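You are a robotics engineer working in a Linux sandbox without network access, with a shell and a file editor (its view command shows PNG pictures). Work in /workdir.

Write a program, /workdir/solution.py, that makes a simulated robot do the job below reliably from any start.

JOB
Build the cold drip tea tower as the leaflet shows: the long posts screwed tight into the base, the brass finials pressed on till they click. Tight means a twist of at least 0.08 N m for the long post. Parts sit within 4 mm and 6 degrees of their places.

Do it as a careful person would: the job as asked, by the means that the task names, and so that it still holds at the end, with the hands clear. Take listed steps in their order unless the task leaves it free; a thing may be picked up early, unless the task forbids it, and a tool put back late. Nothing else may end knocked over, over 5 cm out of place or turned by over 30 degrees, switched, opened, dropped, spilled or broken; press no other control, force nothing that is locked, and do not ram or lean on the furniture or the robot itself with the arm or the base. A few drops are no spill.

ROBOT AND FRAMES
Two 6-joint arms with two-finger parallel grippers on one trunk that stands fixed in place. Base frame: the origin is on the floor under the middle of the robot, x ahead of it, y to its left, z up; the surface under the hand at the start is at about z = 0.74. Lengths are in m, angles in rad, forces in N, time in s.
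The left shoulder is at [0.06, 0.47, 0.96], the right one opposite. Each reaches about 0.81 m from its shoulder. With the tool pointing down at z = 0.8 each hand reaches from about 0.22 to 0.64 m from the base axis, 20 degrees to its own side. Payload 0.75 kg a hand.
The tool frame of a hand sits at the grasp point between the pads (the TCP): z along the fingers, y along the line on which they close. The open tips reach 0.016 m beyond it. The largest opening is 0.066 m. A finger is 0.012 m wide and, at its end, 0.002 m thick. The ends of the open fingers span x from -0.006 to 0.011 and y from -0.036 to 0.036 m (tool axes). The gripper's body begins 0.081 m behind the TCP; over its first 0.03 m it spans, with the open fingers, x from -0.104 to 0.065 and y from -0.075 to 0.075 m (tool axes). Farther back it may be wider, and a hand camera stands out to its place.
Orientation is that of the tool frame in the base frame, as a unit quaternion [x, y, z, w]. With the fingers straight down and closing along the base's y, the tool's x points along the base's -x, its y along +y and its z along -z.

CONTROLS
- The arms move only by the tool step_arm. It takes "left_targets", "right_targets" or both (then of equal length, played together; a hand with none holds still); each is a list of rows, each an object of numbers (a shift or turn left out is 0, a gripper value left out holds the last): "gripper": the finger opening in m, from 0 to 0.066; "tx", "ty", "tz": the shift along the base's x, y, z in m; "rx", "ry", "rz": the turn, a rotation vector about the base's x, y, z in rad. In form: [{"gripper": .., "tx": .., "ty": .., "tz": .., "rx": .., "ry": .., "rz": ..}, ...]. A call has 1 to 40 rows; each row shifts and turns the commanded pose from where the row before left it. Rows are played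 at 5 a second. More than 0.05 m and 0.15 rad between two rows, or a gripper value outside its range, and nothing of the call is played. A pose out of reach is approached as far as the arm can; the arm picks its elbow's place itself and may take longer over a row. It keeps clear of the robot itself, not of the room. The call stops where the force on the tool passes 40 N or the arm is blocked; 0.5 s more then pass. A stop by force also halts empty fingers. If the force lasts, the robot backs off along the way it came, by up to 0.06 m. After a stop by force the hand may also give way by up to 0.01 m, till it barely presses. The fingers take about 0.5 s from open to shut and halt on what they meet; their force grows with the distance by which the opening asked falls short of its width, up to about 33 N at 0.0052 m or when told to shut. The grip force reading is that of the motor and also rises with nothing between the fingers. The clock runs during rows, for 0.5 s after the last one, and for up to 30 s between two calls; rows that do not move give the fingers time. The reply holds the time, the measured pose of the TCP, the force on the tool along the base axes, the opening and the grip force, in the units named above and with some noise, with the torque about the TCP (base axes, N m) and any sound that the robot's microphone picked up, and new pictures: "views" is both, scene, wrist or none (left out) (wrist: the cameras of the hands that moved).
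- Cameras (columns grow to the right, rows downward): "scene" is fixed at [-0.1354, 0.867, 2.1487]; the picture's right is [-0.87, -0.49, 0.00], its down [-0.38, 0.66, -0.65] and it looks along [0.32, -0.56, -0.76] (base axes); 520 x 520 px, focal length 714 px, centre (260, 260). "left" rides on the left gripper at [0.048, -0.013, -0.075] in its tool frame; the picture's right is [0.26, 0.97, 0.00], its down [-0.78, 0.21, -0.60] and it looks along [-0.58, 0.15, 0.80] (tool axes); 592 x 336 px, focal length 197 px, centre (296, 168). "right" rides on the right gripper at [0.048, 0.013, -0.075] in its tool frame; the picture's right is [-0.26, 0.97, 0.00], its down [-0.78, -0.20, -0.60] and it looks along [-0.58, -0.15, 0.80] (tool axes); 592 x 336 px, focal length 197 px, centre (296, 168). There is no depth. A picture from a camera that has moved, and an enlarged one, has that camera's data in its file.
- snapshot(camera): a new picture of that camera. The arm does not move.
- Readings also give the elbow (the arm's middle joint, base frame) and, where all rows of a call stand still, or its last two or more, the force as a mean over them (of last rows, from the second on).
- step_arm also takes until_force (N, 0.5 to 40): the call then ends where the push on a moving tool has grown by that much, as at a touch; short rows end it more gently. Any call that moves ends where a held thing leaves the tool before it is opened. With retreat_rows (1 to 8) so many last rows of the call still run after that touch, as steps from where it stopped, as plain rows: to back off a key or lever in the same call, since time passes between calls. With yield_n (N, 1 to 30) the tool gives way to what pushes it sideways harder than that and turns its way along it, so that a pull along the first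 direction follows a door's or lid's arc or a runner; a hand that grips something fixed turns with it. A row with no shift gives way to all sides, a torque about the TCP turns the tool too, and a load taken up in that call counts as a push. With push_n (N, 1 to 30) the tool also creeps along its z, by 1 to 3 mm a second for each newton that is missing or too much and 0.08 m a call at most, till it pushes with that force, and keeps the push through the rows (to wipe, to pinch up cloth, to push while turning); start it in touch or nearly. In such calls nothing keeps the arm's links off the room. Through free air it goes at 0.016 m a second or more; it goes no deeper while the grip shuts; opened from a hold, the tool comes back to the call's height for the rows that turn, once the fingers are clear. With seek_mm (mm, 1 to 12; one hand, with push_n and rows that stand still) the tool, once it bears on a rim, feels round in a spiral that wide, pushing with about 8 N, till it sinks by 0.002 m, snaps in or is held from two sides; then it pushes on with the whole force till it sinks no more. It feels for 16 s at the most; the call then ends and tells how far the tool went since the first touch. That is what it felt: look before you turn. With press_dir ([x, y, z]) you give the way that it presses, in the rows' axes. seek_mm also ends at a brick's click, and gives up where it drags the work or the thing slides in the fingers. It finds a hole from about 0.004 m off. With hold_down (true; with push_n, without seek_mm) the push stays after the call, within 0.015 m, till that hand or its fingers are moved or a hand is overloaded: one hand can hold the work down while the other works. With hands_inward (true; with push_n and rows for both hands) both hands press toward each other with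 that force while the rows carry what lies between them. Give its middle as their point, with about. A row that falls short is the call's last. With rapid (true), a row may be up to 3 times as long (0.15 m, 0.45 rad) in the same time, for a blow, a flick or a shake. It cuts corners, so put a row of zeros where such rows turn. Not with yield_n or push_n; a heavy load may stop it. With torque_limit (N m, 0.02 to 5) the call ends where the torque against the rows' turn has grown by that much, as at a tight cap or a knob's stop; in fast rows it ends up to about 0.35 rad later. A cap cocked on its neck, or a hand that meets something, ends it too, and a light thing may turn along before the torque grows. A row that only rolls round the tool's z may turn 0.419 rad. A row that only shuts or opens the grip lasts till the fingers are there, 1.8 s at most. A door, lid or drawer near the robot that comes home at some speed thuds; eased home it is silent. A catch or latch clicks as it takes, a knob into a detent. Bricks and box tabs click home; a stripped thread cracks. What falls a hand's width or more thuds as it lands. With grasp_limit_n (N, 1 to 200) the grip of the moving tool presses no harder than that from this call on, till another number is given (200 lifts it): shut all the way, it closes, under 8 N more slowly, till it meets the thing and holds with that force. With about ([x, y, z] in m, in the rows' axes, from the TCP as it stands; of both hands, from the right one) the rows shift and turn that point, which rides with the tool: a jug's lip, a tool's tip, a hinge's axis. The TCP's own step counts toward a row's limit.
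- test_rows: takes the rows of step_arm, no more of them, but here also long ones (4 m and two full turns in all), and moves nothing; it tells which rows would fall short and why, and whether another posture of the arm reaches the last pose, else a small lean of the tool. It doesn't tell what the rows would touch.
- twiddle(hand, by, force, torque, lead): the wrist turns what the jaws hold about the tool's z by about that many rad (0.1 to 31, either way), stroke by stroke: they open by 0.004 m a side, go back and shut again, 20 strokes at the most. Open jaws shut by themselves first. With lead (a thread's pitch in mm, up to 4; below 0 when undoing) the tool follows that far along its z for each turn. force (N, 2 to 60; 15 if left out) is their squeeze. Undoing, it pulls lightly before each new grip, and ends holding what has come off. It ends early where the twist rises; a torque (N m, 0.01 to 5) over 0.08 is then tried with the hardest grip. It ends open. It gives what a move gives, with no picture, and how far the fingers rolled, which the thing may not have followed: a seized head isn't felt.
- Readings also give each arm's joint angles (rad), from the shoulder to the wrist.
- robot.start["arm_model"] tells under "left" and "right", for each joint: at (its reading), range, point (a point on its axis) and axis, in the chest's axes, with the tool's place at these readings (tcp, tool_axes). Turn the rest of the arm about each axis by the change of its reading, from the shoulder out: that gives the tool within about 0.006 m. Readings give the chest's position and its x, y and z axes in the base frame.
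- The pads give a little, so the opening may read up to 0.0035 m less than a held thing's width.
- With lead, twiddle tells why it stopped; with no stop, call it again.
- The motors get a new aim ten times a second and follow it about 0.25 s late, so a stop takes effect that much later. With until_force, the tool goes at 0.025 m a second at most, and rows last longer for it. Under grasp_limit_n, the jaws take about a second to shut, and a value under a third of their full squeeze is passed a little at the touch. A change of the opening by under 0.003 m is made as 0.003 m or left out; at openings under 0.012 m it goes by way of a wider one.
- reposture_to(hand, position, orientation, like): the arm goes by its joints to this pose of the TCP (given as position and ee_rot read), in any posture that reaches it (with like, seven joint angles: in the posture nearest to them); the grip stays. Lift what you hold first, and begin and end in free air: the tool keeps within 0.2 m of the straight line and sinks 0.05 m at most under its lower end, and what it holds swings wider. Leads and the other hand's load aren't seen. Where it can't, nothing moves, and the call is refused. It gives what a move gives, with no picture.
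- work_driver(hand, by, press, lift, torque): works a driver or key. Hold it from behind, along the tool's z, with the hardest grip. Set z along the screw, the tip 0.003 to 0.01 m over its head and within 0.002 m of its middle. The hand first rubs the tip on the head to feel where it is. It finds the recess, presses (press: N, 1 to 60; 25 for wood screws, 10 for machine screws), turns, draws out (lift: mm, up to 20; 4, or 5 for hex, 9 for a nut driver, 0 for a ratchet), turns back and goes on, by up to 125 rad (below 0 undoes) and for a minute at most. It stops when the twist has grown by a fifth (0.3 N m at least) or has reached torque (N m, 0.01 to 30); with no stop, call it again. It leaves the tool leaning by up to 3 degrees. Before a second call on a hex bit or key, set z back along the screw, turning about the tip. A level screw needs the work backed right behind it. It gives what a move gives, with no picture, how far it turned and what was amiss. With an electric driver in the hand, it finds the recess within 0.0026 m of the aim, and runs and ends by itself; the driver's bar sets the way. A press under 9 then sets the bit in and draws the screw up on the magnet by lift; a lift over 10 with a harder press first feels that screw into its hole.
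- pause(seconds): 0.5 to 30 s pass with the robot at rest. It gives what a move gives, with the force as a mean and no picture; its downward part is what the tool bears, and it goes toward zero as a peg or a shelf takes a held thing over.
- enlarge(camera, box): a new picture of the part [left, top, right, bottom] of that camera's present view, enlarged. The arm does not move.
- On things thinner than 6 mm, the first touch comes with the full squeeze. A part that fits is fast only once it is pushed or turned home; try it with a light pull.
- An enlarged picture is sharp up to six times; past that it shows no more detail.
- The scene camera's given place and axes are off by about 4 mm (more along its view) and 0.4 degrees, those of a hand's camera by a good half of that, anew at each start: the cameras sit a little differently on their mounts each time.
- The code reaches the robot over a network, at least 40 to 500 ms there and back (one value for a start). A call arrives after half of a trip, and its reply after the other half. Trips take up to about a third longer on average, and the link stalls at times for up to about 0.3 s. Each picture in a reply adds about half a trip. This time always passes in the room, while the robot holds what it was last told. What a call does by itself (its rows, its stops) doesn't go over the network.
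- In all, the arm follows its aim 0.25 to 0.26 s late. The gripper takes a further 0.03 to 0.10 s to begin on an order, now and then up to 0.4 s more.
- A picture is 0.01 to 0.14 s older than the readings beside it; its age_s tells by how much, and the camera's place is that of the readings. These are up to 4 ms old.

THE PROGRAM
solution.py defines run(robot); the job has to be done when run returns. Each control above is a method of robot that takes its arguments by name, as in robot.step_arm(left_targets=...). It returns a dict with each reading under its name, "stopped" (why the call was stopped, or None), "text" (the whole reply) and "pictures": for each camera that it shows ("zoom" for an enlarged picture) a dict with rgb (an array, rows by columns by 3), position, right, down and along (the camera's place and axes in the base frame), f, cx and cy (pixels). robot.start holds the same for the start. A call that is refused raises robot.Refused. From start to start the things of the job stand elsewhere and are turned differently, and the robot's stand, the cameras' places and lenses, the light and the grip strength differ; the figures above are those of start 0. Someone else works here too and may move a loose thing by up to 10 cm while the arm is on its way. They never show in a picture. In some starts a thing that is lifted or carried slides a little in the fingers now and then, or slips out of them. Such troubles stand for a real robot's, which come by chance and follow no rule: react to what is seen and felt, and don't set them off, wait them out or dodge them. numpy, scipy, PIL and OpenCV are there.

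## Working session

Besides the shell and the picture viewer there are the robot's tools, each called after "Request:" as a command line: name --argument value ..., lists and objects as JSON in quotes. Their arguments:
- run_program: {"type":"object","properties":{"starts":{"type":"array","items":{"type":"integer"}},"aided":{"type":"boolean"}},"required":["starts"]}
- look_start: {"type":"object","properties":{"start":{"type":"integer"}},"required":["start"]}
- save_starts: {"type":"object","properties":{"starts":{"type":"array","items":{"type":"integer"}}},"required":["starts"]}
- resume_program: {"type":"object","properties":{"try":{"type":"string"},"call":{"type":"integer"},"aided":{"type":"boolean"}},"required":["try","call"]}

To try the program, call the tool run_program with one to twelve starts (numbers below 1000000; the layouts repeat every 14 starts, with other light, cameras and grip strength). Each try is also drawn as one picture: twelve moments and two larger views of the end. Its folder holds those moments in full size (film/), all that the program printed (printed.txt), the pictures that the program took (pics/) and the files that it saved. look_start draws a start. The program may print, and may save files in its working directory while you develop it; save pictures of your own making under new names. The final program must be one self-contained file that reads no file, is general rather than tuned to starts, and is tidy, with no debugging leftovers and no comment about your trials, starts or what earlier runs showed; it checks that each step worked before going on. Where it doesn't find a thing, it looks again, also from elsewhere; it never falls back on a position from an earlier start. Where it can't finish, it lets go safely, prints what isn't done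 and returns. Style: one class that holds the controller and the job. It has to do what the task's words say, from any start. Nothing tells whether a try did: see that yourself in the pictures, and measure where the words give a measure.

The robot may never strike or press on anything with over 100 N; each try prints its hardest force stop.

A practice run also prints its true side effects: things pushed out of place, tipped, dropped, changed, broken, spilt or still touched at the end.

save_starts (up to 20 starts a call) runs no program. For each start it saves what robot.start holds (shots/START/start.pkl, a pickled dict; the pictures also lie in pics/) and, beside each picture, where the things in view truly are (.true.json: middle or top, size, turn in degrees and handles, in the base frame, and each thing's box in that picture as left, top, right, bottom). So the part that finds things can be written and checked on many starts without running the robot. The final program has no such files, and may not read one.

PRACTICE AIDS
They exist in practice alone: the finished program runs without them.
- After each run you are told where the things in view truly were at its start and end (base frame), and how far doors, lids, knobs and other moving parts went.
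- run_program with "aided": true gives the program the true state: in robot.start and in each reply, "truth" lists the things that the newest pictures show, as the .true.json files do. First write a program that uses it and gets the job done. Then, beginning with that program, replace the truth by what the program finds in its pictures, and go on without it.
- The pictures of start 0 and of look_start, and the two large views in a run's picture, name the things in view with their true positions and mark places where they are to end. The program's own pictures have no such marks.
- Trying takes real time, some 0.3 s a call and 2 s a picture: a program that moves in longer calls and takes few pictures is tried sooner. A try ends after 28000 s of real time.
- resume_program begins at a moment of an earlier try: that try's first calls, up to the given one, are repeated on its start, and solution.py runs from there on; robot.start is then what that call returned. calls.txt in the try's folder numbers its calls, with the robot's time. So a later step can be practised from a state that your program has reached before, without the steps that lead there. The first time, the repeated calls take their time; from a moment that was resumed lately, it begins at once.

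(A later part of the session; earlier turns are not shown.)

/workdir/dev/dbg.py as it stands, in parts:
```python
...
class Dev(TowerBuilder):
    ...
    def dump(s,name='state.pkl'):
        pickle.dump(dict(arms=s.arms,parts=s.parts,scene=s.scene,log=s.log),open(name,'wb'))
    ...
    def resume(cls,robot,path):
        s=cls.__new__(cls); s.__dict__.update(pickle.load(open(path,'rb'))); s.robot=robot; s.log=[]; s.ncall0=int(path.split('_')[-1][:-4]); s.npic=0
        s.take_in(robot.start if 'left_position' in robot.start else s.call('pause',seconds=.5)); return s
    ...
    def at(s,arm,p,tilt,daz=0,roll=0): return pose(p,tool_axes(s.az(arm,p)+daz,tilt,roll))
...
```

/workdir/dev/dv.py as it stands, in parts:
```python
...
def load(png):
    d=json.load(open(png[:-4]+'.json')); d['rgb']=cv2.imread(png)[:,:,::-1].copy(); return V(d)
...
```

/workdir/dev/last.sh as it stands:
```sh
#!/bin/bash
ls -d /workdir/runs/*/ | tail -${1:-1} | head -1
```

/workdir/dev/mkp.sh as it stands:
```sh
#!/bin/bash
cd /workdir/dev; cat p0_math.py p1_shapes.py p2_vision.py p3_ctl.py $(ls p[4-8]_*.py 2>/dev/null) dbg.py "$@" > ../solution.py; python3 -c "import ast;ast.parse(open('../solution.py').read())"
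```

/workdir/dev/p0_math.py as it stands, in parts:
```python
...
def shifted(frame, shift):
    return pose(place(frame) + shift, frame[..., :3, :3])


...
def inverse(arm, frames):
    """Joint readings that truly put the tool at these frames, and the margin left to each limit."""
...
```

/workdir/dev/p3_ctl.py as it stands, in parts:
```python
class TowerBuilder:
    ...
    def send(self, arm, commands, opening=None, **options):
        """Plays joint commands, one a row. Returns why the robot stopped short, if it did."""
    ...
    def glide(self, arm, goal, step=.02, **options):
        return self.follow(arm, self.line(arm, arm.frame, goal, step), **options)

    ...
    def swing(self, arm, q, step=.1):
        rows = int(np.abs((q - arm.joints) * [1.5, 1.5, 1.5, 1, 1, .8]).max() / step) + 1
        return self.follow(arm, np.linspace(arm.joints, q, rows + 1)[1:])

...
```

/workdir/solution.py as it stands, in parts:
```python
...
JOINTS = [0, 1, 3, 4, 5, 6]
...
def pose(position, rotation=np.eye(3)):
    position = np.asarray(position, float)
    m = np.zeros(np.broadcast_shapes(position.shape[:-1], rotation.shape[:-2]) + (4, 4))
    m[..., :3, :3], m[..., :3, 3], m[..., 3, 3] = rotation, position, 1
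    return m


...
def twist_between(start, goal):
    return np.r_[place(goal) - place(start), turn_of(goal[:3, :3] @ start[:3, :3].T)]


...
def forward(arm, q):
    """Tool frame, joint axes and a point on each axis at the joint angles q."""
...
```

```bash
cd /workdir; cut -c1-135 runs/008_start6/printed.txt | head -62
```

```text
[ 885.9  562.7 1408.2   24.4  576.6  -49. ]
start t91.3 q [0. 0. 0. 0. 0. 0.] lag [ 7.8  9.5  0.2  0.4  2.  -1.7] F [0.1 0.6 0.9] [-3.  4.  0.]
step+1 t92.2 q [-0.1  5.7  0.5 -1.5  5.6  2.3] lag [ 5.6 11.2 -2.9 -3.1  5.4 -1.5] F [ 0.6 -0.1  0.5] [ 7. -2. -1.]
step+1 t93.0 q [-0.3  7.5  5.9  5.3  5.2  3.6] lag [ 3.3  9.2 -1.1  1.6  2.9 -2.2] F [0.5 0.6 1.4] [-5. -1.  3.]
step+1 t93.8 q [-0.5 12.7  5.7  6.6 13.1  4.1] lag [ 1.  10.4 -4.9  0.7  8.8 -3.9] F [0.4 0.1 0.4] [ 2. -6. -1.]
step+1 t94.6 q [-0.8 17.2  9.   6.7 13.8  4.3] lag [-1.4 11.1 -5.2 -1.3  7.3 -5.8] F [0.6 0.4 1.3] [-4.  1.  0.]
step+1 t95.4 q [-0.5 17.  19.1  7.1 11.4 14.4] lag [-3.2  7.   1.3 -2.9  2.8  2.2] F [ 0.9 -0.1  1. ] [-3.  2.  1.]
step+1 t96.2 q [-0.5 19.5 24.2  7.7 15.2 16.2] lag [-5.3  5.5  2.8 -4.5  4.6  1.9] F [-0.1 -0.7  0.4] [-4.  2. -1.]
step+1 t97.0 q [ 0.1 27.5 23.4 20.6 15.4 10.8] lag [-6.8  9.7 -1.6  6.4  2.6 -5.5] F [1.1 0.8 0.8] [-1.  0. -2.]
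step+1 t97.8 q [ 3.7 29.3 32.8 17.9 13.6 19.3] lag [-5.3  7.6  4.1  1.5 -1.2  0.9] F [ 0.1 -0.2  1. ] [ 2. -1. -1.]
step+1 t98.6 q [ 6.  35.7 32.4 19.3 20.5 19.6] lag [-5.1 10.1  0.1  0.8  3.5 -1. ] F [ 0.9 -0.1  0.3] [ 0. -1. -1.]
step+1 t99.5 q [ 9.  37.3 40.  18.8 17.7 23.8] lag [-4.2  7.7  4.2 -1.8 -1.4  1.1] F [ 0.2 -1.   0.9] [1. 1. 1.]
step+1 t100.3 q [13.3 42.6 40.6 16.3 25.3 28.2] lag [-2.   9.2  1.2 -6.4  4.1  3.4] F [-0.2 -0.1  1.3] [6. 0. 0.]
step+1 t101.2 q [13.9 46.  43.4 24.7 25.1 27.9] lag [-3.5  8.7  0.4 -0.1  1.8  1. ] F [0.5 0.5 0.5] [-3.  1.  1.]
step+1 t102.0 q [16.9 51.4 49.4 25.1 28.9 28.8] lag [-2.6 10.1  2.8 -1.8  3.5 -0.1] F [-0.2 -0.9  1.6] [ 4.  2. -3.]
step+1 t102.8 q [19.4 54.4 50.6 21.9 26.5 35.8] lag [-2.2  9.2  0.4 -7.  -0.9  4.7] F [-0.1 -0.5  1.2] [ 2. -6.  0.]
pause t104.4 q [19.5 54.7 51.3 22.5 27.2 36.1] lag [-2.1  9.5  1.1 -6.5 -0.2  5.1] F [ 0.  -0.3  0.9] [5. 1. 1.]
pause t108.0 q [20.3 55.1 53.2 21.  26.6 36.6] lag [-1.3  9.9  3.  -7.9 -0.8  5.6] F [-0.7 -0.2  0.9] [4. 0. 2.]
pause t116.6 q [21.6 56.7 55.8 21.  26.9 37.8] lag [ 0.  11.6  5.5 -7.9 -0.5  6.8] F [0.3 0.4 0.3] [-1.  0.  3.]
step-1 t117.4 q [22.1 57.9 53.9 22.4 33.7 37.6] lag [ 2.6 16.7  7.3 -4.5  8.4  8.7] F [-1.  -1.3  0.8] [-3.  4.  5.]
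step-1 t118.2 q [22.  58.2 53.9 22.8 26.6 37.4] lag [ 4.6 20.8 10.8 -2.   3.4 10.5] F [-0.2 -1.2 -0.2] [-1.  1. -4.]
step-1 t119.0 q [21.8 57.9 50.6 24.7 27.4 22.8] lag [ 6.5 24.5 11.2  2.   6.2 -2. ] F [ 0.  -0.7  0.5] [-3.  3. -1.]
step-1 t119.8 q [21.6 58.2 49.8 19.4 23.3 25. ] lag [ 8.4 28.6 14.  -1.2  4.3  2.3] F [ 0.1 -0.8 -0.7] [-3.  5.  5.]
step-1 t120.6 q [18.2 56.5 47.9 18.4 23.4 24.5] lag [ 7.1 30.9 15.6 -0.1  6.4  3.9] F [ 0.1 -1.  -1.5] [3. 1. 5.]
step-1 t121.5 q [12.8 56.2 44.3 22.7 16.7 11.8] lag [ 3.8 34.4 15.7  6.4  1.9 -6.7] F [ 1.   0.9 -1. ] [-3.  5.  5.]
step-1 t122.3 q [13.2 55.3 38.8 16.3 18.4 16.6] lag [ 6.3 37.4 13.7  2.   5.6  0.2] F [ 0.4  0.7 -1.4] [ 3.  8. -1.]
step-1 t123.2 q [ 8.5 53.3 33.8 21.5 17.5  5. ] lag [ 3.7 39.4 12.4  9.3  6.8 -9.2] F [-0.5  0.7 -1.7] [ 3.  1. -2.]
step-1 t124.0 q [ 8.  51.2 27.   5.4 18.5 17.7] lag [ 5.3 41.1  9.1 -4.6 10.   5.5] F [ 0.  -0.2 -2.1] [-3. -3.  0.]
step-1 t124.8 q [ 5.4 44.5 23.7 18.2 15.3  1. ] lag [ 4.8 38.3  9.5 10.3  8.8 -9.1] F [ 0.8  0.8 -1.4] [-1.  3.  4.]
step-1 t125.7 q [ 4.7 40.3 21.8  1.1 15.9 14.4] lag [ 6.2 38.  11.1 -4.8 11.6  6.5] F [ 1.1  0.5 -1.6] [-5.  1.  0.]
step-1 t126.5 q [ 0.7 36.1 18.3 13.7 12.1 -1.8] lag [ 4.3 37.8 11.3  9.9  9.8 -7.6] F [ 0.3  0.5 -1.9] [-4.  1.  0.]
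step-1 t127.3 q [ 0.7 34.1 14.5 -2.9 11.7  8.9] lag [ 6.4 39.7 11.1 -4.6 11.5  5.1] F [ 0.6 -0.2 -2. ] [ 3. -1.  3.]
step-1 t128.2 q [-0.9 26.  12.1  3.9  9.8  0.3] lag [ 6.9 35.5 12.2  4.3 11.8 -1.3] F [-0.4 -0.3 -1.5] [-6.  1. -1.]
step-1 t129.1 q [ -0.8  25.8   4.3 -10.2   9.3   6.8] lag [ 9.2 39.1  8.  -7.7 13.3  7.2] F [ 0.6 -0.3 -1.4] [-4.  1. -1.]
step-1 t130.1 q [-7.8 19.   3.7  0.2  1.  -7.9] lag [ 4.2 36.3 11.1  4.8  7.2 -5.4] F [ 0.2  1.3 -1. ] [-2.  2.  2.]
step-1 t130.9 q [-7.9 15.8  1.4 -4.3 -0.7 -3.6] lag [ 6.2 36.9 12.4  2.4  7.5  1. ] F [-0.2  0.4 -1.7] [-5.  2.  2.]
step-1 t131.8 q [ -8.9  14.4  -4.7 -10.3  -0.2  -5.1] lag [ 7.3 39.4  9.8 -1.5 10.1  1.7] F [ 0.1  0.2 -1.8] [-3.  1. -2.]
pause t133.4 q [-9.8 13.5 -5.6 -6.5 -0.1 -9.6] lag [ 6.4 38.6  9.   2.3 10.2 -2.9] F [-0.9  0.7 -1.2] [-3.  0. -2.]
pause t137.0 q [-9.8 12.  -6.8 -7.  -0.6 -9.3] lag [ 6.4 37.1  7.7  1.9  9.7 -2.6] F [ 0.8  1.5 -2. ] [ 2.  2. -3.]
pause t145.6 q [-11.6   8.8  -8.7  -6.5  -0.9  -9.9] lag [ 4.6 33.8  5.8  2.3  9.4 -3.2] F [ 0.5  0.6 -0.9] [-1.  1. -1.]
step+1 t146.4 q [-11.8   8.6  -8.   -6.8  -0.8  -3.7] lag [ 2.3 29.8  3.  -0.1  7.4  0.9] F [ 0.5  0.  -0.3] [ 6. -5.  6.]
step+1 t147.3 q [-11.6   8.3  -2.9  -5.   -0.4  -1.4] lag [ 0.4 25.6  4.5 -0.4  5.8  1.1] F [-0.6  0.2 -0.5] [ 0. -3.  0.]
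step+1 t148.1 q [-11.6   8.4  -0.6  -2.    2.   -2.1] lag [-1.7 21.8  3.2  0.5  6.  -1.7] F [-0.2 -0.7 -0.3] [ 2. -2.  4.]
step+1 t148.9 q [-11.9   8.7   0.6  -1.2   2.1  -1. ] lag [-4.1 18.2  0.8 -0.8  4.1 -2.6] F [-0.2  0.9  0.1] [-5.  1. -1.]
step+1 t149.8 q [-10.3   8.6   4.   -2.9   2.2   5.3] lag [-4.6 14.2  0.6 -4.6  2.1  1.5] F [0.9 0.3 0.8] [-2.  6.  4.]
step+1 t150.6 q [-7.9  8.3  7.5  7.6  4.7  0.4] lag [-4.3  9.9  0.5  3.8  2.5 -5.5] F [0.1 1.  1.5] [ 1. -4. -4.]
step+1 t151.4 q [-7.8  9.7 18.7 10.9 -0.8  2.1] lag [-6.3  7.4  8.1  5.  -5.1 -5.9] F [0.8 0.1 0.3] [-2.  9.  0.]
step+1 t152.2 q [-3.7 14.1 19.2  1.5  7.8 16.5] lag [-4.3  7.9  5.  -6.5  1.4  6.5] F [-0.2 -0.4  1. ] [ 6. -1.  0.]
step+1 t153.1 q [-2.6 17.9 21.  17.9  8.9  7.6] lag [-5.3  7.9  3.2  7.8  0.4 -4.5] F [0.4 0.6 0.7] [-1. -3. -3.]
step+1 t153.9 q [-2.8 18.8 29.7 20.1  8.9  5.1] lag [-7.6  4.8  8.3  7.9 -1.7 -9.1] F [-0.1  0.6  0.6] [-6.  3. -3.]
step+1 t154.7 q [ 3.6 26.  29.1 12.  15.7 20.8] lag [-3.3  8.2  4.1 -2.3  3.   4.5] F [ 0.7 -0.7 -0.3] [0. 3. 1.]
step+1 t155.5 q [ 3.4 27.7 35.2 14.5 14.7 19.6] lag [-5.6  6.   6.6 -1.9 -0.2  1.1] F [1.  0.8 1.4] [-7.  3. -3.]
step+1 t156.3 q [ 5.8 34.5 35.7 14.7 15.7 19.3] lag [-5.3  8.9  3.4 -3.8 -1.3 -1.3] F [ 0.3 -0.1 -0.4] [ 3. -7.  2.]
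step+1 t157.2 q [ 6.5 36.5 41.7 22.7 16.9 19.4] lag [-6.7  7.   5.9  2.1 -2.2 -3.3] F [0.9 0.6 0.7] [-1. -8. -2.]
step+1 t158.2 q [ 9.2 41.5 42.3 20.7 20.4 23.9] lag [-6.1  8.1  2.9 -2.  -0.8 -0.9] F [0.3 0.1 0.5] [ 4. -1.  2.]
step+1 t159.0 q [11.1 47.7 42.2 31.8 31.7 20. ] lag [-6.3 10.3 -0.8  7.   8.5 -6.9] F [-0.5 -0.7  1.1] [2. 1. 1.]
pause t160.6 q [11.3 47.7 42.8 31.8 31.5 20.1] lag [-6.1 10.4 -0.2  7.1  8.3 -6.8] F [ 0.2 -0.8  0.1] [ 4.  3. -1.]
pause t164.2 q [11.8 49.5 41.9 32.1 32.3 18.9] lag [-5.5 12.2 -1.2  7.3  9.1 -7.9] F [-0.9 -0.2  1.3] [ 1. -6. -7.]
pause t172.8 q [12.7 50.5 44.  33.2 32.5 18.8] lag [-4.6 13.2  1.   8.4  9.3 -8. ] F [-0.8 -1.   1.1] [ 1. -2. -1.]
low t175.0 q [   7.3  207.1   11.5    0.7 -212.1    0.6] lag [ 6.9  6.4 24.4  2.   0.5  0.7] F [-2.9 -2.7  1.4] [-2.  7.  3.]
61 t175 low [435.3   7.8 794.4] [ 0.3 -2.2 -0.6 -1.7  0.2 -0.1] lag [ 6.9  6.4 24.4  2.   0.5  0.7] F [-2.9 -2.7  1.4] w0.0 15.7
press t176.0 q [-0.3 10.3 -1.1 -0.6 -9.9 -0.2] lag [ 6.5  6.9 22.9  0.8  0.7  1.2] F [-2.9 -2.2  1. ] [-5.  4. -2.]
```

```bash
cd /workdir/dev; cat > /tmp/a.py <<'E'
import pickle,sys
sys.path.insert(0,'/workdir')
from solution import *
D=pickle.load(open('/workdir/runs/008_start6/state.pkl','rb')); arm=D['arms'][1]
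np.set_printoptions(precision=1,suppress=True,linewidth=200)
q0=None
for c,kw,r,st in D['log'][2:42]:
    if 'right_position' not in r: continue
    q=arm.sign*np.array(r['right_joint angles'])[JOINTS]; j,cmd,_=st[1]
    if q0 is None: q0=q; print(r['right_joint angles'],r['right_ee_rot'],r['right_position'])
    read=pose(r['right_position'],Rotation.from_quat(r['right_ee_rot']).as_matrix())
    print(c[:4],(q-q0)*1e3,(j-q)*1e3,twist_between(forward(arm,cmd)[0],read)*1e3)
E
python3 /tmp/a.py
```

```text
[0.887, 0.564, 0.0, 1.408, 0.024, 0.578, -0.049] [-0.424, 0.857, 0.128, 0.264] [0.4366, -0.0047, 0.8993]
step [0. 0. 0. 0. 0. 0.] [-1.1 -1.3  0.2  0.4 -1.4 -0. ] [-4.2  2.3 -6.1 -8.   6.7  9.5]
step [ 0.  5.  0. -1.  5.  2.] [-1.2 -0.6  0.7 -0.1 -0.8  0.2] [ -2.8   1.3  -6.4 -12.4   5.3   7.9]
step [0. 7. 6. 6. 3. 4.] [-1.4 -0.8  0.1 -0.3  0.8 -0.4] [-2.   0.8 -5.3 -8.9  7.7  5. ]
step [-2. 12.  6.  7. 12.  4.] [ 0.5 -0.6 -0.1 -0.1 -0.2  0. ] [ -1.2  -0.3  -5.2 -11.5   7.2   4. ]
step [-2. 15.  9.  7. 12.  4.] [0.2 0.9 0.2 0.  0.4 0.2] [  0.2  -1.   -5.3 -13.1   4.5   3.7]
step [-2. 15. 20.  7. 10. 14.] [ 0.5  0.7 -0.7  0.5  0.   0.3] [ 0.6 -2.4 -4.8 -9.7  5.4 -4.2]
step [ 0. 19. 23.  7. 15. 16.] [-1.6 -0.8  1.5  1.  -1.1  0.2] [  1.5  -3.8  -5.1 -10.5   5.8  -4.6]
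step [ 0. 26. 23. 21. 14. 11.] [-1.   0.2  0.6  0.   0.  -0.2] [ 1.9 -2.9 -5.2 -5.4  8.4 -4.4]
step [ 3. 28. 34. 18. 12. 19.] [-0.4  0.  -1.   0.2  0.3  0.3] [ 1.2 -3.1 -5.7 -7.5  8.2 -7. ]
step [ 5. 35. 34. 20. 19. 19.] [-0.  -0.6 -1.4 -0.4  0.1  0.5] [  1.3  -3.1  -6.1 -11.1   8.9  -5. ]
step [ 8. 36. 41. 18. 17. 23.] [-0.1 -0.  -0.8  1.1 -0.7  0.7] [ 1.  -3.  -5.9 -8.1  6.2 -4.5]
step [12. 42. 41. 16. 24. 28.] [ 0.2 -0.7 -0.2  0.6 -0.1  0.1] [  0.2  -2.6  -6.2 -14.    6.2  -1.9]
step [14. 45. 44. 25. 24. 28.] [-1.1 -0.3 -0.4  0.1 -0.3 -0.2] [ 0.8 -2.4 -5.3 -7.5  7.6 -3.7]
step [15. 50. 49. 25. 28. 28.] [ 0.8  0.1  0.6  0.4 -0.5  0.8] [ -0.1  -3.   -7.3 -13.5   9.2  -1.8]
step [19. 54. 51. 23. 26. 35.] [-0.7 -0.9 -0.2 -0.7 -0.8  0.7] [ 0.9 -2.2 -5.3 -9.2  0.8 -4.1]
paus [19. 54. 51. 23. 26. 35.] [-0.6 -0.6  0.5 -0.1 -0.2  1.1] [  0.6  -2.4  -5.8 -10.3   3.   -4.7]
paus [19. 54. 53. 21. 26. 37.] [ 0.2 -0.2  0.4  0.4 -0.7 -0.4] [  0.1  -2.6  -6.8 -11.3   4.1  -1.8]
paus [21. 56. 55. 21. 26. 37.] [-0.5 -0.6  1.   0.4 -0.5  0.8] [ -1.1  -3.   -8.7 -15.    7.2  -2.6]
step [21. 56. 55. 23. 33. 37.] [ 0.1  0.7 -0.9 -0.2 -0.7  0.6] [ -4.3  -4.  -12.8 -25.1  19.8  -3. ]
step [21. 57. 55. 23. 26. 37.] [-0.1 -0.1 -0.9  0.2 -0.7  0.3] [ -5.8  -3.7 -16.1 -24.8  24.5  -3.6]
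step [21. 57. 51. 25. 26. 21.] [-0.2 -0.3 -0.1  0.  -0.   1.8] [ -7.8  -3.5 -18.5 -32.1  25.9   6.1]
step [21. 56. 51. 20. 22. 25.] [-0.4  0.9 -1.  -0.2 -0.1 -0. ] [ -8.6  -3.6 -21.9 -36.4  30.    7.6]
step [17. 56. 48. 18. 22. 25.] [ 0.1 -0.8  0.1  0.7  0.  -0.5] [ -9.   -4.6 -24.2 -40.   35.1   4.7]
step [12. 56. 44. 23. 15. 12.] [-0.3 -1.1  0.5  0.1  0.4 -0.2] [ -7.7  -4.6 -26.  -39.8  34.4   6.7]
step [12. 56. 39. 16. 17. 16.] [ 0.2 -2.  -0.   0.6 -0.   0.5] [ -8.5  -4.4 -27.4 -42.9  37.5   5.3]
step [ 7. 52. 34. 21. 17.  5.] [ 0.5  0.1  0.   0.9 -0.9 -0. ] [ -8.1  -4.7 -28.3 -41.7  39.4   8.1]
step [ 7. 50. 27.  6. 17. 18.] [-0.  -0.1  0.2 -0.2  0.1 -0.4] [ -7.2  -4.6 -28.6 -47.9  36.9   3.1]
step [ 5. 43. 23. 18. 14.  0.] [-0.6  0.2  0.9  0.6 -0.1  0.9] [ -7.9  -3.4 -27.1 -40.4  39.1   8. ]
step [ 3. 40. 21.  0. 14. 14.] [ 0.6 -1.   1.   1.5  0.5  0.4] [ -7.8  -4.5 -27.9 -47.2  38.4   3.2]
step [ 0. 35. 18. 13. 10. -2.] [-0.4 -0.2  0.5  1.1  0.7  0.2] [ -7.8  -3.6 -27.7 -42.5  42.1   7.1]
step [ 0. 33. 14. -3. 10.  9.] [-0.4 -0.2  0.7  0.5  0.3 -0.2] [ -7.7  -4.2 -29.1 -48.7  39.    4.6]
step [-2. 26. 13.  4.  8.  0.] [ 0.1 -1.3 -0.7  0.3  0.5  0.3] [ -8.8  -3.1 -26.9 -44.2  40.4   6.1]
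step [ -2.  24.   4. -10.   8.   7.] [ 0.2  0.5  0.5  0.1 -0.1 -0.2] [ -8.3  -2.6 -27.9 -48.1  35.6   6.4]
step [-9. 19.  4. -1.  0. -9.] [ 0.2 -1.3 -0.1  1.6 -0.3  1. ] [ -6.5  -2.9 -26.9 -40.5  36.5   6.6]
step [-9. 15.  2. -5. -2. -5.] [-0.  -0.5 -0.4  1.1 -0.1  1.3] [ -7.5  -2.5 -27.8 -41.9  38.5   3.5]
step [ -9.  14.  -5. -10.  -2.  -5.] [-0.9 -0.9  0.5  0.1  0.4 -0.1] [ -7.5  -2.1 -28.8 -46.2  37.8   6.5]
paus [-11.  12.  -5.  -7.  -2. -10.] [ 0.2  0.2 -0.3  0.8  0.5  0.4] [ -7.2  -2.  -27.9 -44.2  38.1   8. ]
paus [-11.  10.  -7.  -7.  -2. -10.] [0.2 0.7 0.4 0.4 0.  0.6] [ -6.7  -1.9 -26.5 -40.8  35.5   8. ]
paus [-13.   8.  -8.  -7.  -2. -10.] [ 0.3 -0.5 -0.5  0.8 -0.3  0. ] [ -5.3  -1.8 -23.8 -36.6  32.7   7.2]
step [-13.   8.  -8.  -7.  -2.  -5.] [ 0.1 -0.7  0.2  0.5 -0.2  1.2] [ -3.4  -1.9 -19.9 -30.1  25.9   0.8]
```

```bash
cd /workdir/dev; cat > e5.py <<'E'
def run(robot):
    b=Dev.resume(robot,'/workdir/runs/007_start6/ck_30.pkl'); arm=b.right
    def row(tag): print(tag,'q',(arm.joints-q0)*1e3,'lag',(arm.joints-arm.command)*1e3,twist_between(forward(arm,arm.command)[0],forward(arm,arm.joints)[0])*1e3)
    G=b.at(arm,np.array([.43,-.0,.90]),.6); b.swing(arm,inverse(arm,shifted(G,[0,0,.08]))[0]); b.glide(arm,G); q0=arm.joints
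    row('start')
    for i in range(5): b.send(arm,[arm.command]); row('zero')
    for i in range(3): b.send(arm,[arm.command]*5); row('zero5')
    for i in range(8): b.send(arm,[arm.command+[0,.003,0,0,0,0]]); row('q1')
    for i in range(8): b.send(arm,[arm.command+[0,.0002,0,0,0,0]]); row('tiny')
    for i in range(8): b.send(arm,[arm.command+[0,.003,0,0,0,0]]*5); row('q1s')
    for i in range(8): b.send(arm,[arm.command+[0,-.003,0,0,0,0]],until_force=30); row('q1u')
    b.dump()
E
./mkp.sh e5.py
```

```text
(no output)
```

Request:
resume_program --try "007_start6" --call 30

```text
start 6: the program ran to its end; ended at 132 s after 42 calls; force stops 0; side effects: none; picture: runs/009_start6/film.png
truly, at the start (base frame, m): ring shelf middle [0.52, 0.315, 0.767], turned -90.0 degrees; ring shelf middle [0.34, 0.215, 0.767], turned -90.0 degrees; short post middle [0.47, -0.14, 0.802], turned -90.0 degrees; short post middle [0.47, -0.21, 0.802], turned -90.0 degrees; short post middle [0.47, -0.28, 0.802], turned -90.0 degrees; tea flask middle [0.298, -0.155, 0.795], turned -57.0 degrees; leaf glass middle [0.479, -0.359, 0.786], turned 92.0 degrees; water globe middle [0.285, -0.414, 0.803], turned 63.0 degrees; globe lid middle [0.513, 0.175, 0.765], turned 132.0 degrees; long post middle [0.565, -0.14, 0.836], turned 90.0 degrees; brass finial middle [0.585, 0.163, 0.763], turned 53.0 degrees; long post middle [0.565, -0.21, 0.836], turned 90.0 degrees; brass finial middle [0.58, 0.115, 0.763], turned 90.0 degrees; long post middle [0.565, -0.28, 0.836], turned 90.0 degrees; brass finial middle [0.58, 0.055, 0.763], turned 90.0 degrees; wiper cage middle [0.47, -0.8, 0.775], turned -90.0 degrees
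truly, at the end (base frame, m): ring shelf middle [0.52, 0.315, 0.767], turned -90.0 degrees; ring shelf middle [0.34, 0.215, 0.767], turned -90.0 degrees; short post middle [0.47, -0.14, 0.802], turned -90.0 degrees; short post middle [0.47, -0.21, 0.802], turned -90.0 degrees; short post middle [0.47, -0.28, 0.802], turned -90.0 degrees; tea flask middle [0.298, -0.155, 0.795], turned -57.0 degrees; leaf glass middle [0.479, -0.359, 0.786], turned 92.0 degrees; water globe middle [0.285, -0.414, 0.803], turned 63.0 degrees; globe lid middle [0.513, 0.175, 0.765], turned 132.0 degrees; long post middle [0.565, -0.14, 0.836], turned 90.0 degrees; brass finial middle [0.585, 0.163, 0.763], turned 53.0 degrees; long post middle [0.565, -0.21, 0.836], turned 90.0 degrees; brass finial middle [0.58, 0.115, 0.763], turned 90.0 degrees; long post middle [0.565, -0.28, 0.836], turned 90.0 degrees; brass finial middle [0.58, 0.055, 0.763], turned 90.0 degrees; tower base middle [0.435, 0.01, 0.761], turned -90.0 degrees
9  -8.1 -17.4  10.5] lag [ 4.2 10.5  4.2 -3.1  1.1  6.6] [ -3.   -0.3  -8.  -11.7  10.7  -0.1]
tiny q [ -2.6  22.5  16.2  -8.  -17.4  10.3] lag [ 3.9 10.2  4.5 -3.   1.1  6.4] [ -3.   -0.5  -8.  -11.8  10.7  -0.2]
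tiny q [ -2.6  22.7  16.4  -8.  -17.6  10.3] lag [ 3.9 10.2  4.7 -3.   0.8  6.4] [ -3.   -0.5  -8.  -11.7  10.7  -0.2]
tiny q [ -2.8  22.7  16.6  -7.4 -17.6   9.1] lag [ 3.6 10.   4.9 -2.4  0.8  5.2] [ -2.9  -0.6  -8.  -11.8  10.6   0.3]
tiny q [ -2.9  22.8  16.9  -7.4 -17.8   9.1] lag [ 3.5 10.   5.2 -2.4  0.6  5.2] [ -2.9  -0.6  -8.  -11.8  10.5   0.2]
tiny q [ -2.5  22.6  17.4  -8.1 -18.    9.4] lag [ 3.9  9.6  5.7 -3.1  0.5  5.4] [ -3.1  -0.6  -7.9 -12.1  10.1   0.7]
q1s q [-2.9 29.4 15.9 -5.4 -7.   7.3] lag [ 3.5 13.4  4.2 -0.4 11.4  3.3] [ -4.3  -1.9 -10.8 -21.4  19.7   1.1]
q1s q [-3.1 29.9 15.5 -5.4 -7.2  7.2] lag [ 3.4 10.9  3.7 -0.4 11.3  3.3] [ -4.   -1.7  -9.1 -19.   17.7   1. ]
q1s q [ -3.4  31.9  16.3  -5.  -10.5   6.8] lag [ 3.   9.8  4.6 -0.   7.9  2.9] [ -3.6  -1.5  -8.4 -16.2  15.4   0.8]
q1s q [ -3.4  33.8  15.8  -4.  -17.9   7.2] lag [3.  8.7 4.  1.  0.5 3.3] [-2.7 -0.3 -6.8 -8.5 10.5 -0.2]
q1s q [-3.7 39.  15.  -1.8 -6.5  5.1] lag [ 2.7 10.9  3.3  3.2 11.9  1.2] [ -4.1  -1.7  -9.  -17.7  19.5   0.7]
q1s q [-3.3 41.2 15.2 -2.1 -8.8  5.5] lag [ 3.1 10.1  3.5  2.9  9.7  1.6] [ -4.   -1.3  -8.3 -15.7  17.6   0.8]
q1s q [ -3.7  43.   15.2  -2.2 -17.1   4.8] lag [2.8 8.9 3.4 2.8 1.3 0.9] [-2.8 -0.3 -6.7 -8.6 11.1  0.9]
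q1s q [ -4.5  46.9  16.1   2.8 -13.6  -0.3] lag [ 1.9  9.8  4.4  7.8  4.9 -4.2] [ -3.4  -1.   -7.9 -11.5  15.8   2.3]
q1u q [-4.1 47.2 15.5  2.1 -6.3 -0.4] lag [ 2.3 13.1  3.8  7.1 12.1 -4.4] [ -4.5  -1.9 -10.5 -19.5  21.8   3.3]
q1u q [-4.3 47.5 15.8 -2.1 -9.1 -0.5] lag [ 2.2 16.4  4.1  2.9  9.3 -4.4] [ -4.   -2.2 -12.3 -22.6  19.2   5. ]
q1u q [-4.1 48.  15.3 -2.1 -3.2  0.3] lag [ 2.4 19.9  3.6  2.9 15.2 -3.7] [ -4.8  -3.  -14.7 -29.2  25.3   4.7]
q1u q [ -4.2  48.   14.5 -12.2 -13.8  12.3] lag [ 2.2 22.9  2.8 -7.2  4.6  8.4] [ -2.7  -2.4 -15.2 -24.7  17.8  -1.8]
q1u q [ -4.5  47.2  15.5 -12.5 -12.3  12.2] lag [ 1.9 25.1  3.7 -7.5  6.1  8.2] [ -3.   -3.  -17.  -28.5  20.6  -1.8]
q1u q [ -4.5  46.9  15.9 -12.4  -6.7  12.7] lag [ 2.  27.8  4.1 -7.4 11.8  8.7] [ -3.8  -4.  -19.3 -35.   26.4  -2.1]
q1u q [-4.6 46.8 15.2 -2.5 -6.   8.6] lag [ 1.9 30.7  3.5  2.5 12.4  4.7] [ -4.7  -3.4 -20.9 -32.8  33.5  -2.8]
q1u q [-4.5 46.4 15.5 -5.1 -8.6  8.7] lag [ 2.  33.4  3.7 -0.2  9.9  4.7] [ -4.4  -3.4 -22.3 -34.6  31.9  -1.7]
```

```bash
cd /workdir; cat $(dev/last.sh)/printed.txt
```

```text
start q [0. 0. 0. 0. 0. 0.] lag [  6.4  12.5 -11.7   5.   18.4  -3.9] [ -3.8   2.5  -5.  -13.1  14.2   8.3]
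zero q [-0.1  0.9 -0.3 -0.  -0.1 -0. ] lag [  6.4  13.4 -12.    5.   18.3  -4. ] [ -3.7   2.5  -5.4 -13.4  14.4   8.3]
zero q [-0.2  0.6  0.7 -0.1 -0.8 -0.1] lag [  6.2  13.2 -11.    4.9  17.7  -4. ] [ -3.7   2.3  -5.6 -13.7  14.5   8.2]
zero q [-0.3  0.9  1.2 -0.6  0.2 -0. ] lag [  6.2  13.4 -10.5   4.4  18.6  -4. ] [ -3.9   2.   -6.  -15.2  15.2   8.3]
zero q [-0.3  1.   1.5 -0.6  0.  -0.1] lag [  6.1  13.5 -10.2   4.4  18.5  -4. ] [ -3.9   1.9  -6.2 -15.4  15.3   8.2]
zero q [-0.5  1.1  2.  -0.6 -0.2 -0.1] lag [ 5.9 13.6 -9.7  4.4 18.2 -4.1] [ -3.9   1.8  -6.4 -15.8  15.5   8.1]
zero5 q [-1.1  1.   3.4 -0.3 -2.1  0.4] lag [ 5.3 13.5 -8.3  4.7 16.4 -3.5] [ -3.7   1.5  -6.7 -14.9  15.6   6.9]
zero5 q [-1.4  1.6  3.6  0.2 -1.4  0.7] lag [ 5.1 14.1 -8.1  5.2 17.1 -3.2] [ -3.7   1.3  -7.2 -15.7  17.1   6.2]
zero5 q [-1.5  1.5  5.3  0.2 -2.9  0.7] lag [ 4.9 14.  -6.5  5.2 15.5 -3.3] [ -3.8   1.1  -7.6 -15.8  17.1   6.1]
q1 q [-1.   3.4  5.2 -0.7 -6.7  0.7] lag [ 5.4 12.9 -6.6  4.3 11.8 -3.3] [ -3.5   1.7  -6.5 -12.5  13.2   6.8]
q1 q [ -1.9   4.1   8.9   2.  -13.5  -1.8] lag [ 4.5 10.6 -2.8  7.   5.  -5.8] [-3.1  1.7 -5.8 -7.7 10.5  6.8]
q1 q [ -1.9   7.6  12.4   0.3 -12.5   1.3] lag [ 4.5 11.1  0.7  5.3  6.  -2.7] [ -3.8   0.7  -7.6 -11.5  14.    4.8]
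q1 q [ -1.6   7.7  13.9  -1.3 -16.    3.9] lag [ 4.8  8.2  2.2  3.7  2.4 -0. ] [-3.5  0.9 -6.  -7.7 10.8  3.4]
q1 q [ -1.9  11.1  14.4  -1.1 -19.5   5.2] lag [ 4.5  8.6  2.6  3.9 -1.   1.3] [-3.2  1.1 -6.  -5.1  9.8  1.9]
q1 q [ -2.   13.   14.4   3.7 -17.4  -0.7] lag [ 4.4  7.6  2.6  8.7  1.  -4.7] [-3.7  1.2 -5.6 -5.1 11.3  4.8]
q1 q [ -2.1  16.7  15.3   3.4 -19.6  -1.6] lag [ 4.3  8.2  3.6  8.4 -1.2 -5.5] [-3.6  1.1 -6.1 -5.1 10.3  5.5]
q1 q [ -2.1  21.9  15.7 -14.2 -18.3  14.3] lag [ 4.3 10.5  4.  -9.2  0.1 10.4] [ -2.5  -0.5  -7.8 -13.1   7.3  -0.6]
tiny q [ -2.2  22.1  15.9  -9.4 -18.2  12.6] lag [ 4.2 10.4  4.1 -4.4  0.3  8.6] [ -2.9  -0.2  -7.9 -11.1  10.1  -1.2]
tiny q [ -2.2  22.3  15.9  -9.9 -17.1  12.6] lag [ 4.2 10.4  4.2 -4.9  1.3  8.7] [ -2.9  -0.4  -8.  -12.2  10.5  -1.1]
tiny q [ -2.3  22.6  15.9  -8.1 -17.4  10.5] lag [ 4.2 10.5  4.2 -3.1  1.1  6.6] [ -3.   -0.3  -8.  -11.7  10.7  -0.1]
tiny q [ -2.6  22.5  16.2  -8.  -17.4  10.3] lag [ 3.9 10.2  4.5 -3.   1.1  6.4] [ -3.   -0.5  -8.  -11.8  10.7  -0.2]
tiny q [ -2.6  22.7  16.4  -8.  -17.6  10.3] lag [ 3.9 10.2  4.7 -3.   0.8  6.4] [ -3.   -0.5  -8.  -11.7  10.7  -0.2]
tiny q [ -2.8  22.7  16.6  -7.4 -17.6   9.1] lag [ 3.6 10.   4.9 -2.4  0.8  5.2] [ -2.9  -0.6  -8.  -11.8  10.6   0.3]
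tiny q [ -2.9  22.8  16.9  -7.4 -17.8   9.1] lag [ 3.5 10.   5.2 -2.4  0.6  5.2] [ -2.9  -0.6  -8.  -11.8  10.5   0.2]
tiny q [ -2.5  22.6  17.4  -8.1 -18.    9.4] lag [ 3.9  9.6  5.7 -3.1  0.5  5.4] [ -3.1  -0.6  -7.9 -12.1  10.1   0.7]
q1s q [-2.9 29.4 15.9 -5.4 -7.   7.3] lag [ 3.5 13.4  4.2 -0.4 11.4  3.3] [ -4.3  -1.9 -10.8 -21.4  19.7   1.1]
q1s q [-3.1 29.9 15.5 -5.4 -7.2  7.2] lag [ 3.4 10.9  3.7 -0.4 11.3  3.3] [ -4.   -1.7  -9.1 -19.   17.7   1. ]
q1s q [ -3.4  31.9  16.3  -5.  -10.5   6.8] lag [ 3.   9.8  4.6 -0.   7.9  2.9] [ -3.6  -1.5  -8.4 -16.2  15.4   0.8]
q1s q [ -3.4  33.8  15.8  -4.  -17.9   7.2] lag [3.  8.7 4.  1.  0.5 3.3] [-2.7 -0.3 -6.8 -8.5 10.5 -0.2]
q1s q [-3.7 39.  15.  -1.8 -6.5  5.1] lag [ 2.7 10.9  3.3  3.2 11.9  1.2] [ -4.1  -1.7  -9.  -17.7  19.5   0.7]
q1s q [-3.3 41.2 15.2 -2.1 -8.8  5.5] lag [ 3.1 10.1  3.5  2.9  9.7  1.6] [ -4.   -1.3  -8.3 -15.7  17.6   0.8]
q1s q [ -3.7  43.   15.2  -2.2 -17.1   4.8] lag [2.8 8.9 3.4 2.8 1.3 0.9] [-2.8 -0.3 -6.7 -8.6 11.1  0.9]
q1s q [ -4.5  46.9  16.1   2.8 -13.6  -0.3] lag [ 1.9  9.8  4.4  7.8  4.9 -4.2] [ -3.4  -1.   -7.9 -11.5  15.8   2.3]
q1u q [-4.1 47.2 15.5  2.1 -6.3 -0.4] lag [ 2.3 13.1  3.8  7.1 12.1 -4.4] [ -4.5  -1.9 -10.5 -19.5  21.8   3.3]
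q1u q [-4.3 47.5 15.8 -2.1 -9.1 -0.5] lag [ 2.2 16.4  4.1  2.9  9.3 -4.4] [ -4.   -2.2 -12.3 -22.6  19.2   5. ]
q1u q [-4.1 48.  15.3 -2.1 -3.2  0.3] lag [ 2.4 19.9  3.6  2.9 15.2 -3.7] [ -4.8  -3.  -14.7 -29.2  25.3   4.7]
q1u q [ -4.2  48.   14.5 -12.2 -13.8  12.3] lag [ 2.2 22.9  2.8 -7.2  4.6  8.4] [ -2.7  -2.4 -15.2 -24.7  17.8  -1.8]
q1u q [ -4.5  47.2  15.5 -12.5 -12.3  12.2] lag [ 1.9 25.1  3.7 -7.5  6.1  8.2] [ -3.   -3.  -17.  -28.5  20.6  -1.8]
q1u q [ -4.5  46.9  15.9 -12.4  -6.7  12.7] lag [ 2.  27.8  4.1 -7.4 11.8  8.7] [ -3.8  -4.  -19.3 -35.   26.4  -2.1]
q1u q [-4.6 46.8 15.2 -2.5 -6.   8.6] lag [ 1.9 30.7  3.5  2.5 12.4  4.7] [ -4.7  -3.4 -20.9 -32.8  33.5  -2.8]
q1u q [-4.5 46.4 15.5 -5.1 -8.6  8.7] lag [ 2.  33.4  3.7 -0.2  9.9  4.7] [ -4.4  -3.4 -22.3 -34.6  31.9  -1.7]
```

```bash
cd /workdir/dev; cat > e5.py <<'E'
def run(robot):
    b=Dev.resume(robot,'/workdir/runs/007_start6/ck_30.pkl'); arm=b.right
    def row(tag): print(tag,'lag',(arm.joints-arm.command)*1e3,twist_between(forward(arm,arm.command)[0],forward(arm,arm.joints)[0])*1e3)
    G=b.at(arm,np.array([.43,-.0,.90]),.6); b.swing(arm,inverse(arm,shifted(G,[0,0,.08]))[0]); b.glide(arm,G); q0=arm.joints
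    row('start')
    for size,n in ((.0002,15),(.0005,8),(.001,4),(.002,3),(.01,1)):
        for i in range(8): b.send(arm,arm.command+np.outer(np.arange(1,n+1),[0,size,0,0,0,0])); row('q1 %.1f'%(size*1e3))
    for size,n in ((.0005,12),(.002,3)):
        for i in range(8): b.send(arm,arm.command+np.outer(np.arange(1,n+1),[0,-size*.5,0,0,size,0])); row('q4 %.1f'%(size*1e3))
    b.dump()
E
./mkp.sh e5.py
```

```text
(no output)
```

Request:
resume_program --try "007_start6" --call 30

```text
start 6: the program ran to its end; ended at 198 s after 58 calls; force stops 0; side effects: dt base is still touched; picture: runs/010_start6/film.png
truly, at the start (base frame, m): ring shelf middle [0.52, 0.315, 0.767], turned -90.0 degrees; ring shelf middle [0.34, 0.215, 0.767], turned -90.0 degrees; short post middle [0.47, -0.14, 0.802], turned -90.0 degrees; short post middle [0.47, -0.21, 0.802], turned -90.0 degrees; short post middle [0.47, -0.28, 0.802], turned -90.0 degrees; tea flask middle [0.298, -0.155, 0.795], turned -57.0 degrees; leaf glass middle [0.479, -0.359, 0.786], turned 92.0 degrees; water globe middle [0.285, -0.414, 0.803], turned 63.0 degrees; globe lid middle [0.513, 0.175, 0.765], turned 132.0 degrees; long post middle [0.565, -0.14, 0.836], turned 90.0 degrees; brass finial middle [0.585, 0.163, 0.763], turned 53.0 degrees; long post middle [0.565, -0.21, 0.836], turned 90.0 degrees; brass finial middle [0.58, 0.115, 0.763], turned 90.0 degrees; long post middle [0.565, -0.28, 0.836], turned 90.0 degrees; brass finial middle [0.58, 0.055, 0.763], turned 90.0 degrees; wiper cage middle [0.47, -0.8, 0.775], turned -90.0 degrees
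truly, at the end (base frame, m): ring shelf middle [0.52, 0.315, 0.767], turned -90.0 degrees; ring shelf middle [0.34, 0.215, 0.767], turned -90.0 degrees; short post middle [0.47, -0.14, 0.802], turned -90.0 degrees; short post middle [0.47, -0.21, 0.802], turned -90.0 degrees; short post middle [0.47, -0.28, 0.802], turned -90.0 degrees; tea flask middle [0.298, -0.155, 0.795], turned -57.0 degrees; leaf glass middle [0.479, -0.359, 0.786], turned 92.0 degrees; water globe middle [0.285, -0.414, 0.803], turned 63.0 degrees; globe lid middle [0.513, 0.175, 0.765], turned 132.0 degrees; long post middle [0.565, -0.14, 0.836], turned 90.0 degrees; brass finial middle [0.585, 0.163, 0.763], turned 54.0 degrees; long post middle [0.565, -0.21, 0.836], turned 90.0 degrees; brass finial middle [0.58, 0.115, 0.763], turned 90.0 degrees; long post middle [0.565, -0.28, 0.836], turned 90.0 degrees; brass finial middle [0.58, 0.055, 0.763], turned 90.0 degrees; tower base middle [0.43, 0.006, 0.761], turned -88.0 degrees
4  15.1 -17.4  22.5  24.6 -17. ] [-2.2  1.1 -4.9 -9.  23.4  4.8]
q1 2.0 lag [ -0.6  16.  -14.9   9.5  23.   -2.1] [ -1.4  -0.4  -6.2 -13.6  21.3  -2.6]
q1 2.0 lag [ -0.5  15.1 -14.7   9.7  18.2  -2.2] [-0.9  0.3 -5.3 -9.3 17.7 -2.7]
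q1 2.0 lag [ -0.6  15.  -13.9  11.7  21.6  -4.6] [ -1.6  -0.3  -5.9 -12.   21.   -1.6]
q1 2.0 lag [ -0.5  16.2 -13.8  13.   25.7  -3. ] [ -2.4  -0.9  -6.9 -14.9  25.9  -3.5]
q1 2.0 lag [ -1.1  13.3 -13.   13.5  17.5  -4.1] [-1.2  0.1 -4.8 -7.2 19.2 -3.7]
q1 10.0 lag [ -0.6  13.2 -13.   13.9  15.2  -4.6] [-1.1  0.6 -4.5 -5.3 17.6 -3.1]
q1 10.0 lag [ -0.9  17.3 -12.7  13.5  22.6  -4.7] [ -2.4  -1.1  -7.7 -14.6  25.   -3. ]
q1 10.0 lag [ -0.5  17.8 -14.2   2.9  26.2   1.5] [ -1.9  -2.   -7.7 -20.7  21.8  -2.7]
q1 10.0 lag [ -0.8  13.9 -14.   14.2  21.5  -7.7] [ -1.8  -0.2  -5.1 -10.5  20.6  -0.6]
q1 10.0 lag [ -1.   12.1 -11.8  15.2  19.1  -7. ] [-1.8 -0.3 -4.6 -8.2 20.3 -2.2]
q1 10.0 lag [ -0.5   6.9 -12.6  16.2  18.5  -7.1] [-1.3  0.9 -1.2 -2.6 16.6 -2.3]
q1 10.0 lag [ -1.1  -1.9 -13.8  17.7  18.6  -6.6] [ 0.   2.3  4.2  5.9 11.5 -4.3]
q1 10.0 lag [ -1.1 -11.7 -13.9  17.7  18.4  -6.6] [ 1.2  3.7  9.9 13.6  5.  -4.3]
q4 0.5 lag [ -3.9  -0.5 -19.8  15.9  12.5  -7.4] [ 3.4  3.4  5.8 12.9  3.1 -5.6]
q4 0.5 lag [ -3.9   2.6 -20.3  15.9   7.3  -7.4] [ 3.8  3.8  4.6 14.9  1.3 -5.7]
q4 0.5 lag [ -2.7   7.1 -25.5  11.2  10.3  -2. ] [ 3.9  4.3  3.5 11.9  1.5 -6.7]
q4 0.5 lag [ -2.7  10.3 -26.5  10.7   6.9  -1.8] [ 4.2  4.6  2.2 12.5  0.5 -6.7]
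q4 0.5 lag [ -2.6  16.  -33.2   9.4  11.2   0.7] [ 4.6  5.   0.8  9.9  2.6 -8.1]
q4 0.5 lag [ -2.6  20.1 -37.5   8.9  12.5   0.9] [ 5.   5.4 -0.2  9.   2.9 -8. ]
q4 0.5 lag [ -2.7  23.3 -38.6   9.5   9.    0.3] [ 5.3  5.8 -1.5 10.2  2.2 -7.9]
q4 0.5 lag [ -2.9  26.1 -40.   10.8   9.1   0.5] [ 5.2  5.8 -2.6  9.7  4.1 -8.9]
q4 2.0 lag [ -3.1  30.3 -43.   11.7   9.8  -0.1] [ 5.4  5.9 -4.1  8.6  5.8 -9. ]
q4 2.0 lag [ -3.7  33.3 -45.1  13.4  12.9  -0.7] [  5.3   5.6  -5.3   6.4   9.4 -10. ]
q4 2.0 lag [ -3.8  35.4 -44.7  13.1   9.1  -0.6] [  5.5   5.7  -6.4   7.2   8.3 -10. ]
q4 2.0 lag [ -4.4  38.6 -47.5  14.   16.   -0.5] [  5.1   4.9  -7.7   2.2  13.7 -11. ]
q4 2.0 lag [ -4.5  41.4 -47.5  14.4  12.4  -0.9] [  5.2   5.1  -9.1   3.   13.3 -11. ]
q4 2.0 lag [ -5.5  44.1 -48.5  17.1  13.3  -3.4] [  5.2   4.8 -10.3   1.9  16.1 -11. ]
q4 2.0 lag [ -5.9  46.8 -48.6  18.8  10.4  -5.1] [  5.3   4.9 -11.6   2.7  16.5 -10.8]
q4 2.0 lag [ -5.8  49.7 -48.7  18.3   8.3  -5.9] [  5.3   4.8 -13.1   1.7  16.5  -9.7]
```

```bash
cd /workdir; head -36 $(dev/last.sh)/printed.txt
```

```text
start lag [  6.4  12.5 -11.7   5.   18.4  -3.9] [ -3.8   2.5  -5.  -13.1  14.2   8.3]
q1 0.2 lag [ 4.7 11.8  1.2  7.4  5.1 -7.6] [ -4.    0.9  -8.1 -12.2  13.5   8.2]
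q1 0.2 lag [ 4.4  9.5  2.9  8.   2.7 -8.8] [ -3.9   0.8  -7.1 -10.   11.4   8.6]
q1 0.2 lag [ 3.8 10.6  2.7  4.9 16.9 -2. ] [ -4.9  -1.4  -9.2 -20.9  22.    4. ]
q1 0.2 lag [ 3.1  8.7  3.2  3.7 15.4  0.3] [ -4.4  -1.6  -8.1 -18.6  20.3   1.8]
q1 0.2 lag [ 3.   9.2  1.3  4.2  7.5 -0.4] [ -3.2  -0.3  -6.8 -11.5  14.4   1.9]
q1 0.2 lag [ 2.4 15.4 -2.6  7.6 22.1 -3.9] [ -4.4  -1.6 -10.6 -23.6  26.2   3.3]
q1 0.2 lag [ 1.7 12.9 -2.7  8.2 18.1 -5.3] [ -3.6  -1.1  -8.6 -18.5  21.6   3.4]
q1 0.2 lag [ 1.9 12.9 -4.6  8.2 16.9 -5.3] [ -3.2  -0.5  -7.7 -16.2  19.8   3.5]
q1 0.5 lag [ 1.8 10.9 -4.   1.6 19.5 -2.9] [ -2.9  -1.4  -7.1 -20.2  17.    4.1]
q1 0.5 lag [ 1.7 14.9 -5.2  4.5 24.3 -2.1] [ -3.6  -1.8  -9.5 -24.   24.2   2.3]
q1 0.5 lag [ 1.2 15.8 -6.8  6.6 23.6 -4.1] [ -3.3  -1.5  -9.3 -22.4  23.9   2.6]
q1 0.5 lag [  1.   17.9 -10.1  10.2  26.7  -5.8] [ -3.4  -1.1  -9.6 -22.3  27.    2.5]
q1 0.5 lag [  1.2  16.3 -10.4  10.1  24.1  -5.7] [ -3.   -0.6  -8.3 -18.8  24.1   2.5]
q1 0.5 lag [  1.2  19.  -12.1  15.7  25.8  -9.6] [ -3.5  -0.2  -9.4 -18.9  28.2   3.5]
q1 0.5 lag [  1.1  17.4 -13.1  15.7  23.9 -10.7] [ -3.    0.3  -7.9 -15.8  24.8   4.4]
q1 0.5 lag [  0.7  20.9 -19.3   9.8  31.3 -11.6] [ -2.2  -0.1  -8.4 -23.1  23.5   7.3]
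q1 1.0 lag [  0.7  20.6 -19.1   9.6  25.6  -8.8] [ -1.6   0.6  -7.7 -17.8  20.6   4.8]
q1 1.0 lag [  0.6  18.6 -19.5  10.   19.   -8. ] [ -0.6   1.7  -5.7 -10.4  15.4   3.6]
q1 1.0 lag [  0.4  20.8 -19.1  11.6  30.5  -8.7] [ -2.2  -0.   -8.3 -20.5  25.4   3.8]
q1 1.0 lag [ -0.2  16.9 -18.8  13.5  20.3 -10.2] [-0.8  1.4 -5.1 -9.4 17.2  3.3]
q1 1.0 lag [  0.2  16.  -19.2  14.   25.6 -10.5] [ -1.5   1.1  -4.9 -12.2  20.1   4. ]
q1 1.0 lag [  0.1  15.4 -18.8  14.1  22.5 -10.7] [-1.1  1.4 -4.4 -9.7 17.9  3.8]
q1 1.0 lag [ -0.4  20.1 -18.4  16.6  25.3 -12.5] [ -1.9   0.5  -7.6 -14.7  24.    3.8]
q1 1.0 lag [ -0.4  16.3 -17.5  16.3  21.9 -12.5] [ -1.4   1.   -5.4 -10.2  19.8   3.8]
q1 2.0 lag [ -0.3  15.8 -17.3  18.4  25.9 -14.1] [ -2.1   0.7  -5.5 -12.2  23.1   4.4]
q1 2.0 lag [ -0.1  14.3 -16.4  19.   18.3 -13.2] [-1.4  1.7 -4.2 -5.4 18.4  3.2]
q1 2.0 lag [ -0.4  15.1 -17.4  22.5  24.6 -17. ] [-2.2  1.1 -4.9 -9.  23.4  4.8]
q1 2.0 lag [ -0.6  16.  -14.9   9.5  23.   -2.1] [ -1.4  -0.4  -6.2 -13.6  21.3  -2.6]
q1 2.0 lag [ -0.5  15.1 -14.7   9.7  18.2  -2.2] [-0.9  0.3 -5.3 -9.3 17.7 -2.7]
q1 2.0 lag [ -0.6  15.  -13.9  11.7  21.6  -4.6] [ -1.6  -0.3  -5.9 -12.   21.   -1.6]
q1 2.0 lag [ -0.5  16.2 -13.8  13.   25.7  -3. ] [ -2.4  -0.9  -6.9 -14.9  25.9  -3.5]
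q1 2.0 lag [ -1.1  13.3 -13.   13.5  17.5  -4.1] [-1.2  0.1 -4.8 -7.2 19.2 -3.7]
q1 10.0 lag [ -0.6  13.2 -13.   13.9  15.2  -4.6] [-1.1  0.6 -4.5 -5.3 17.6 -3.1]
q1 10.0 lag [ -0.9  17.3 -12.7  13.5  22.6  -4.7] [ -2.4  -1.1  -7.7 -14.6  25.   -3. ]
q1 10.0 lag [ -0.5  17.8 -14.2   2.9  26.2   1.5] [ -1.9  -2.   -7.7 -20.7  21.8  -2.7]
```

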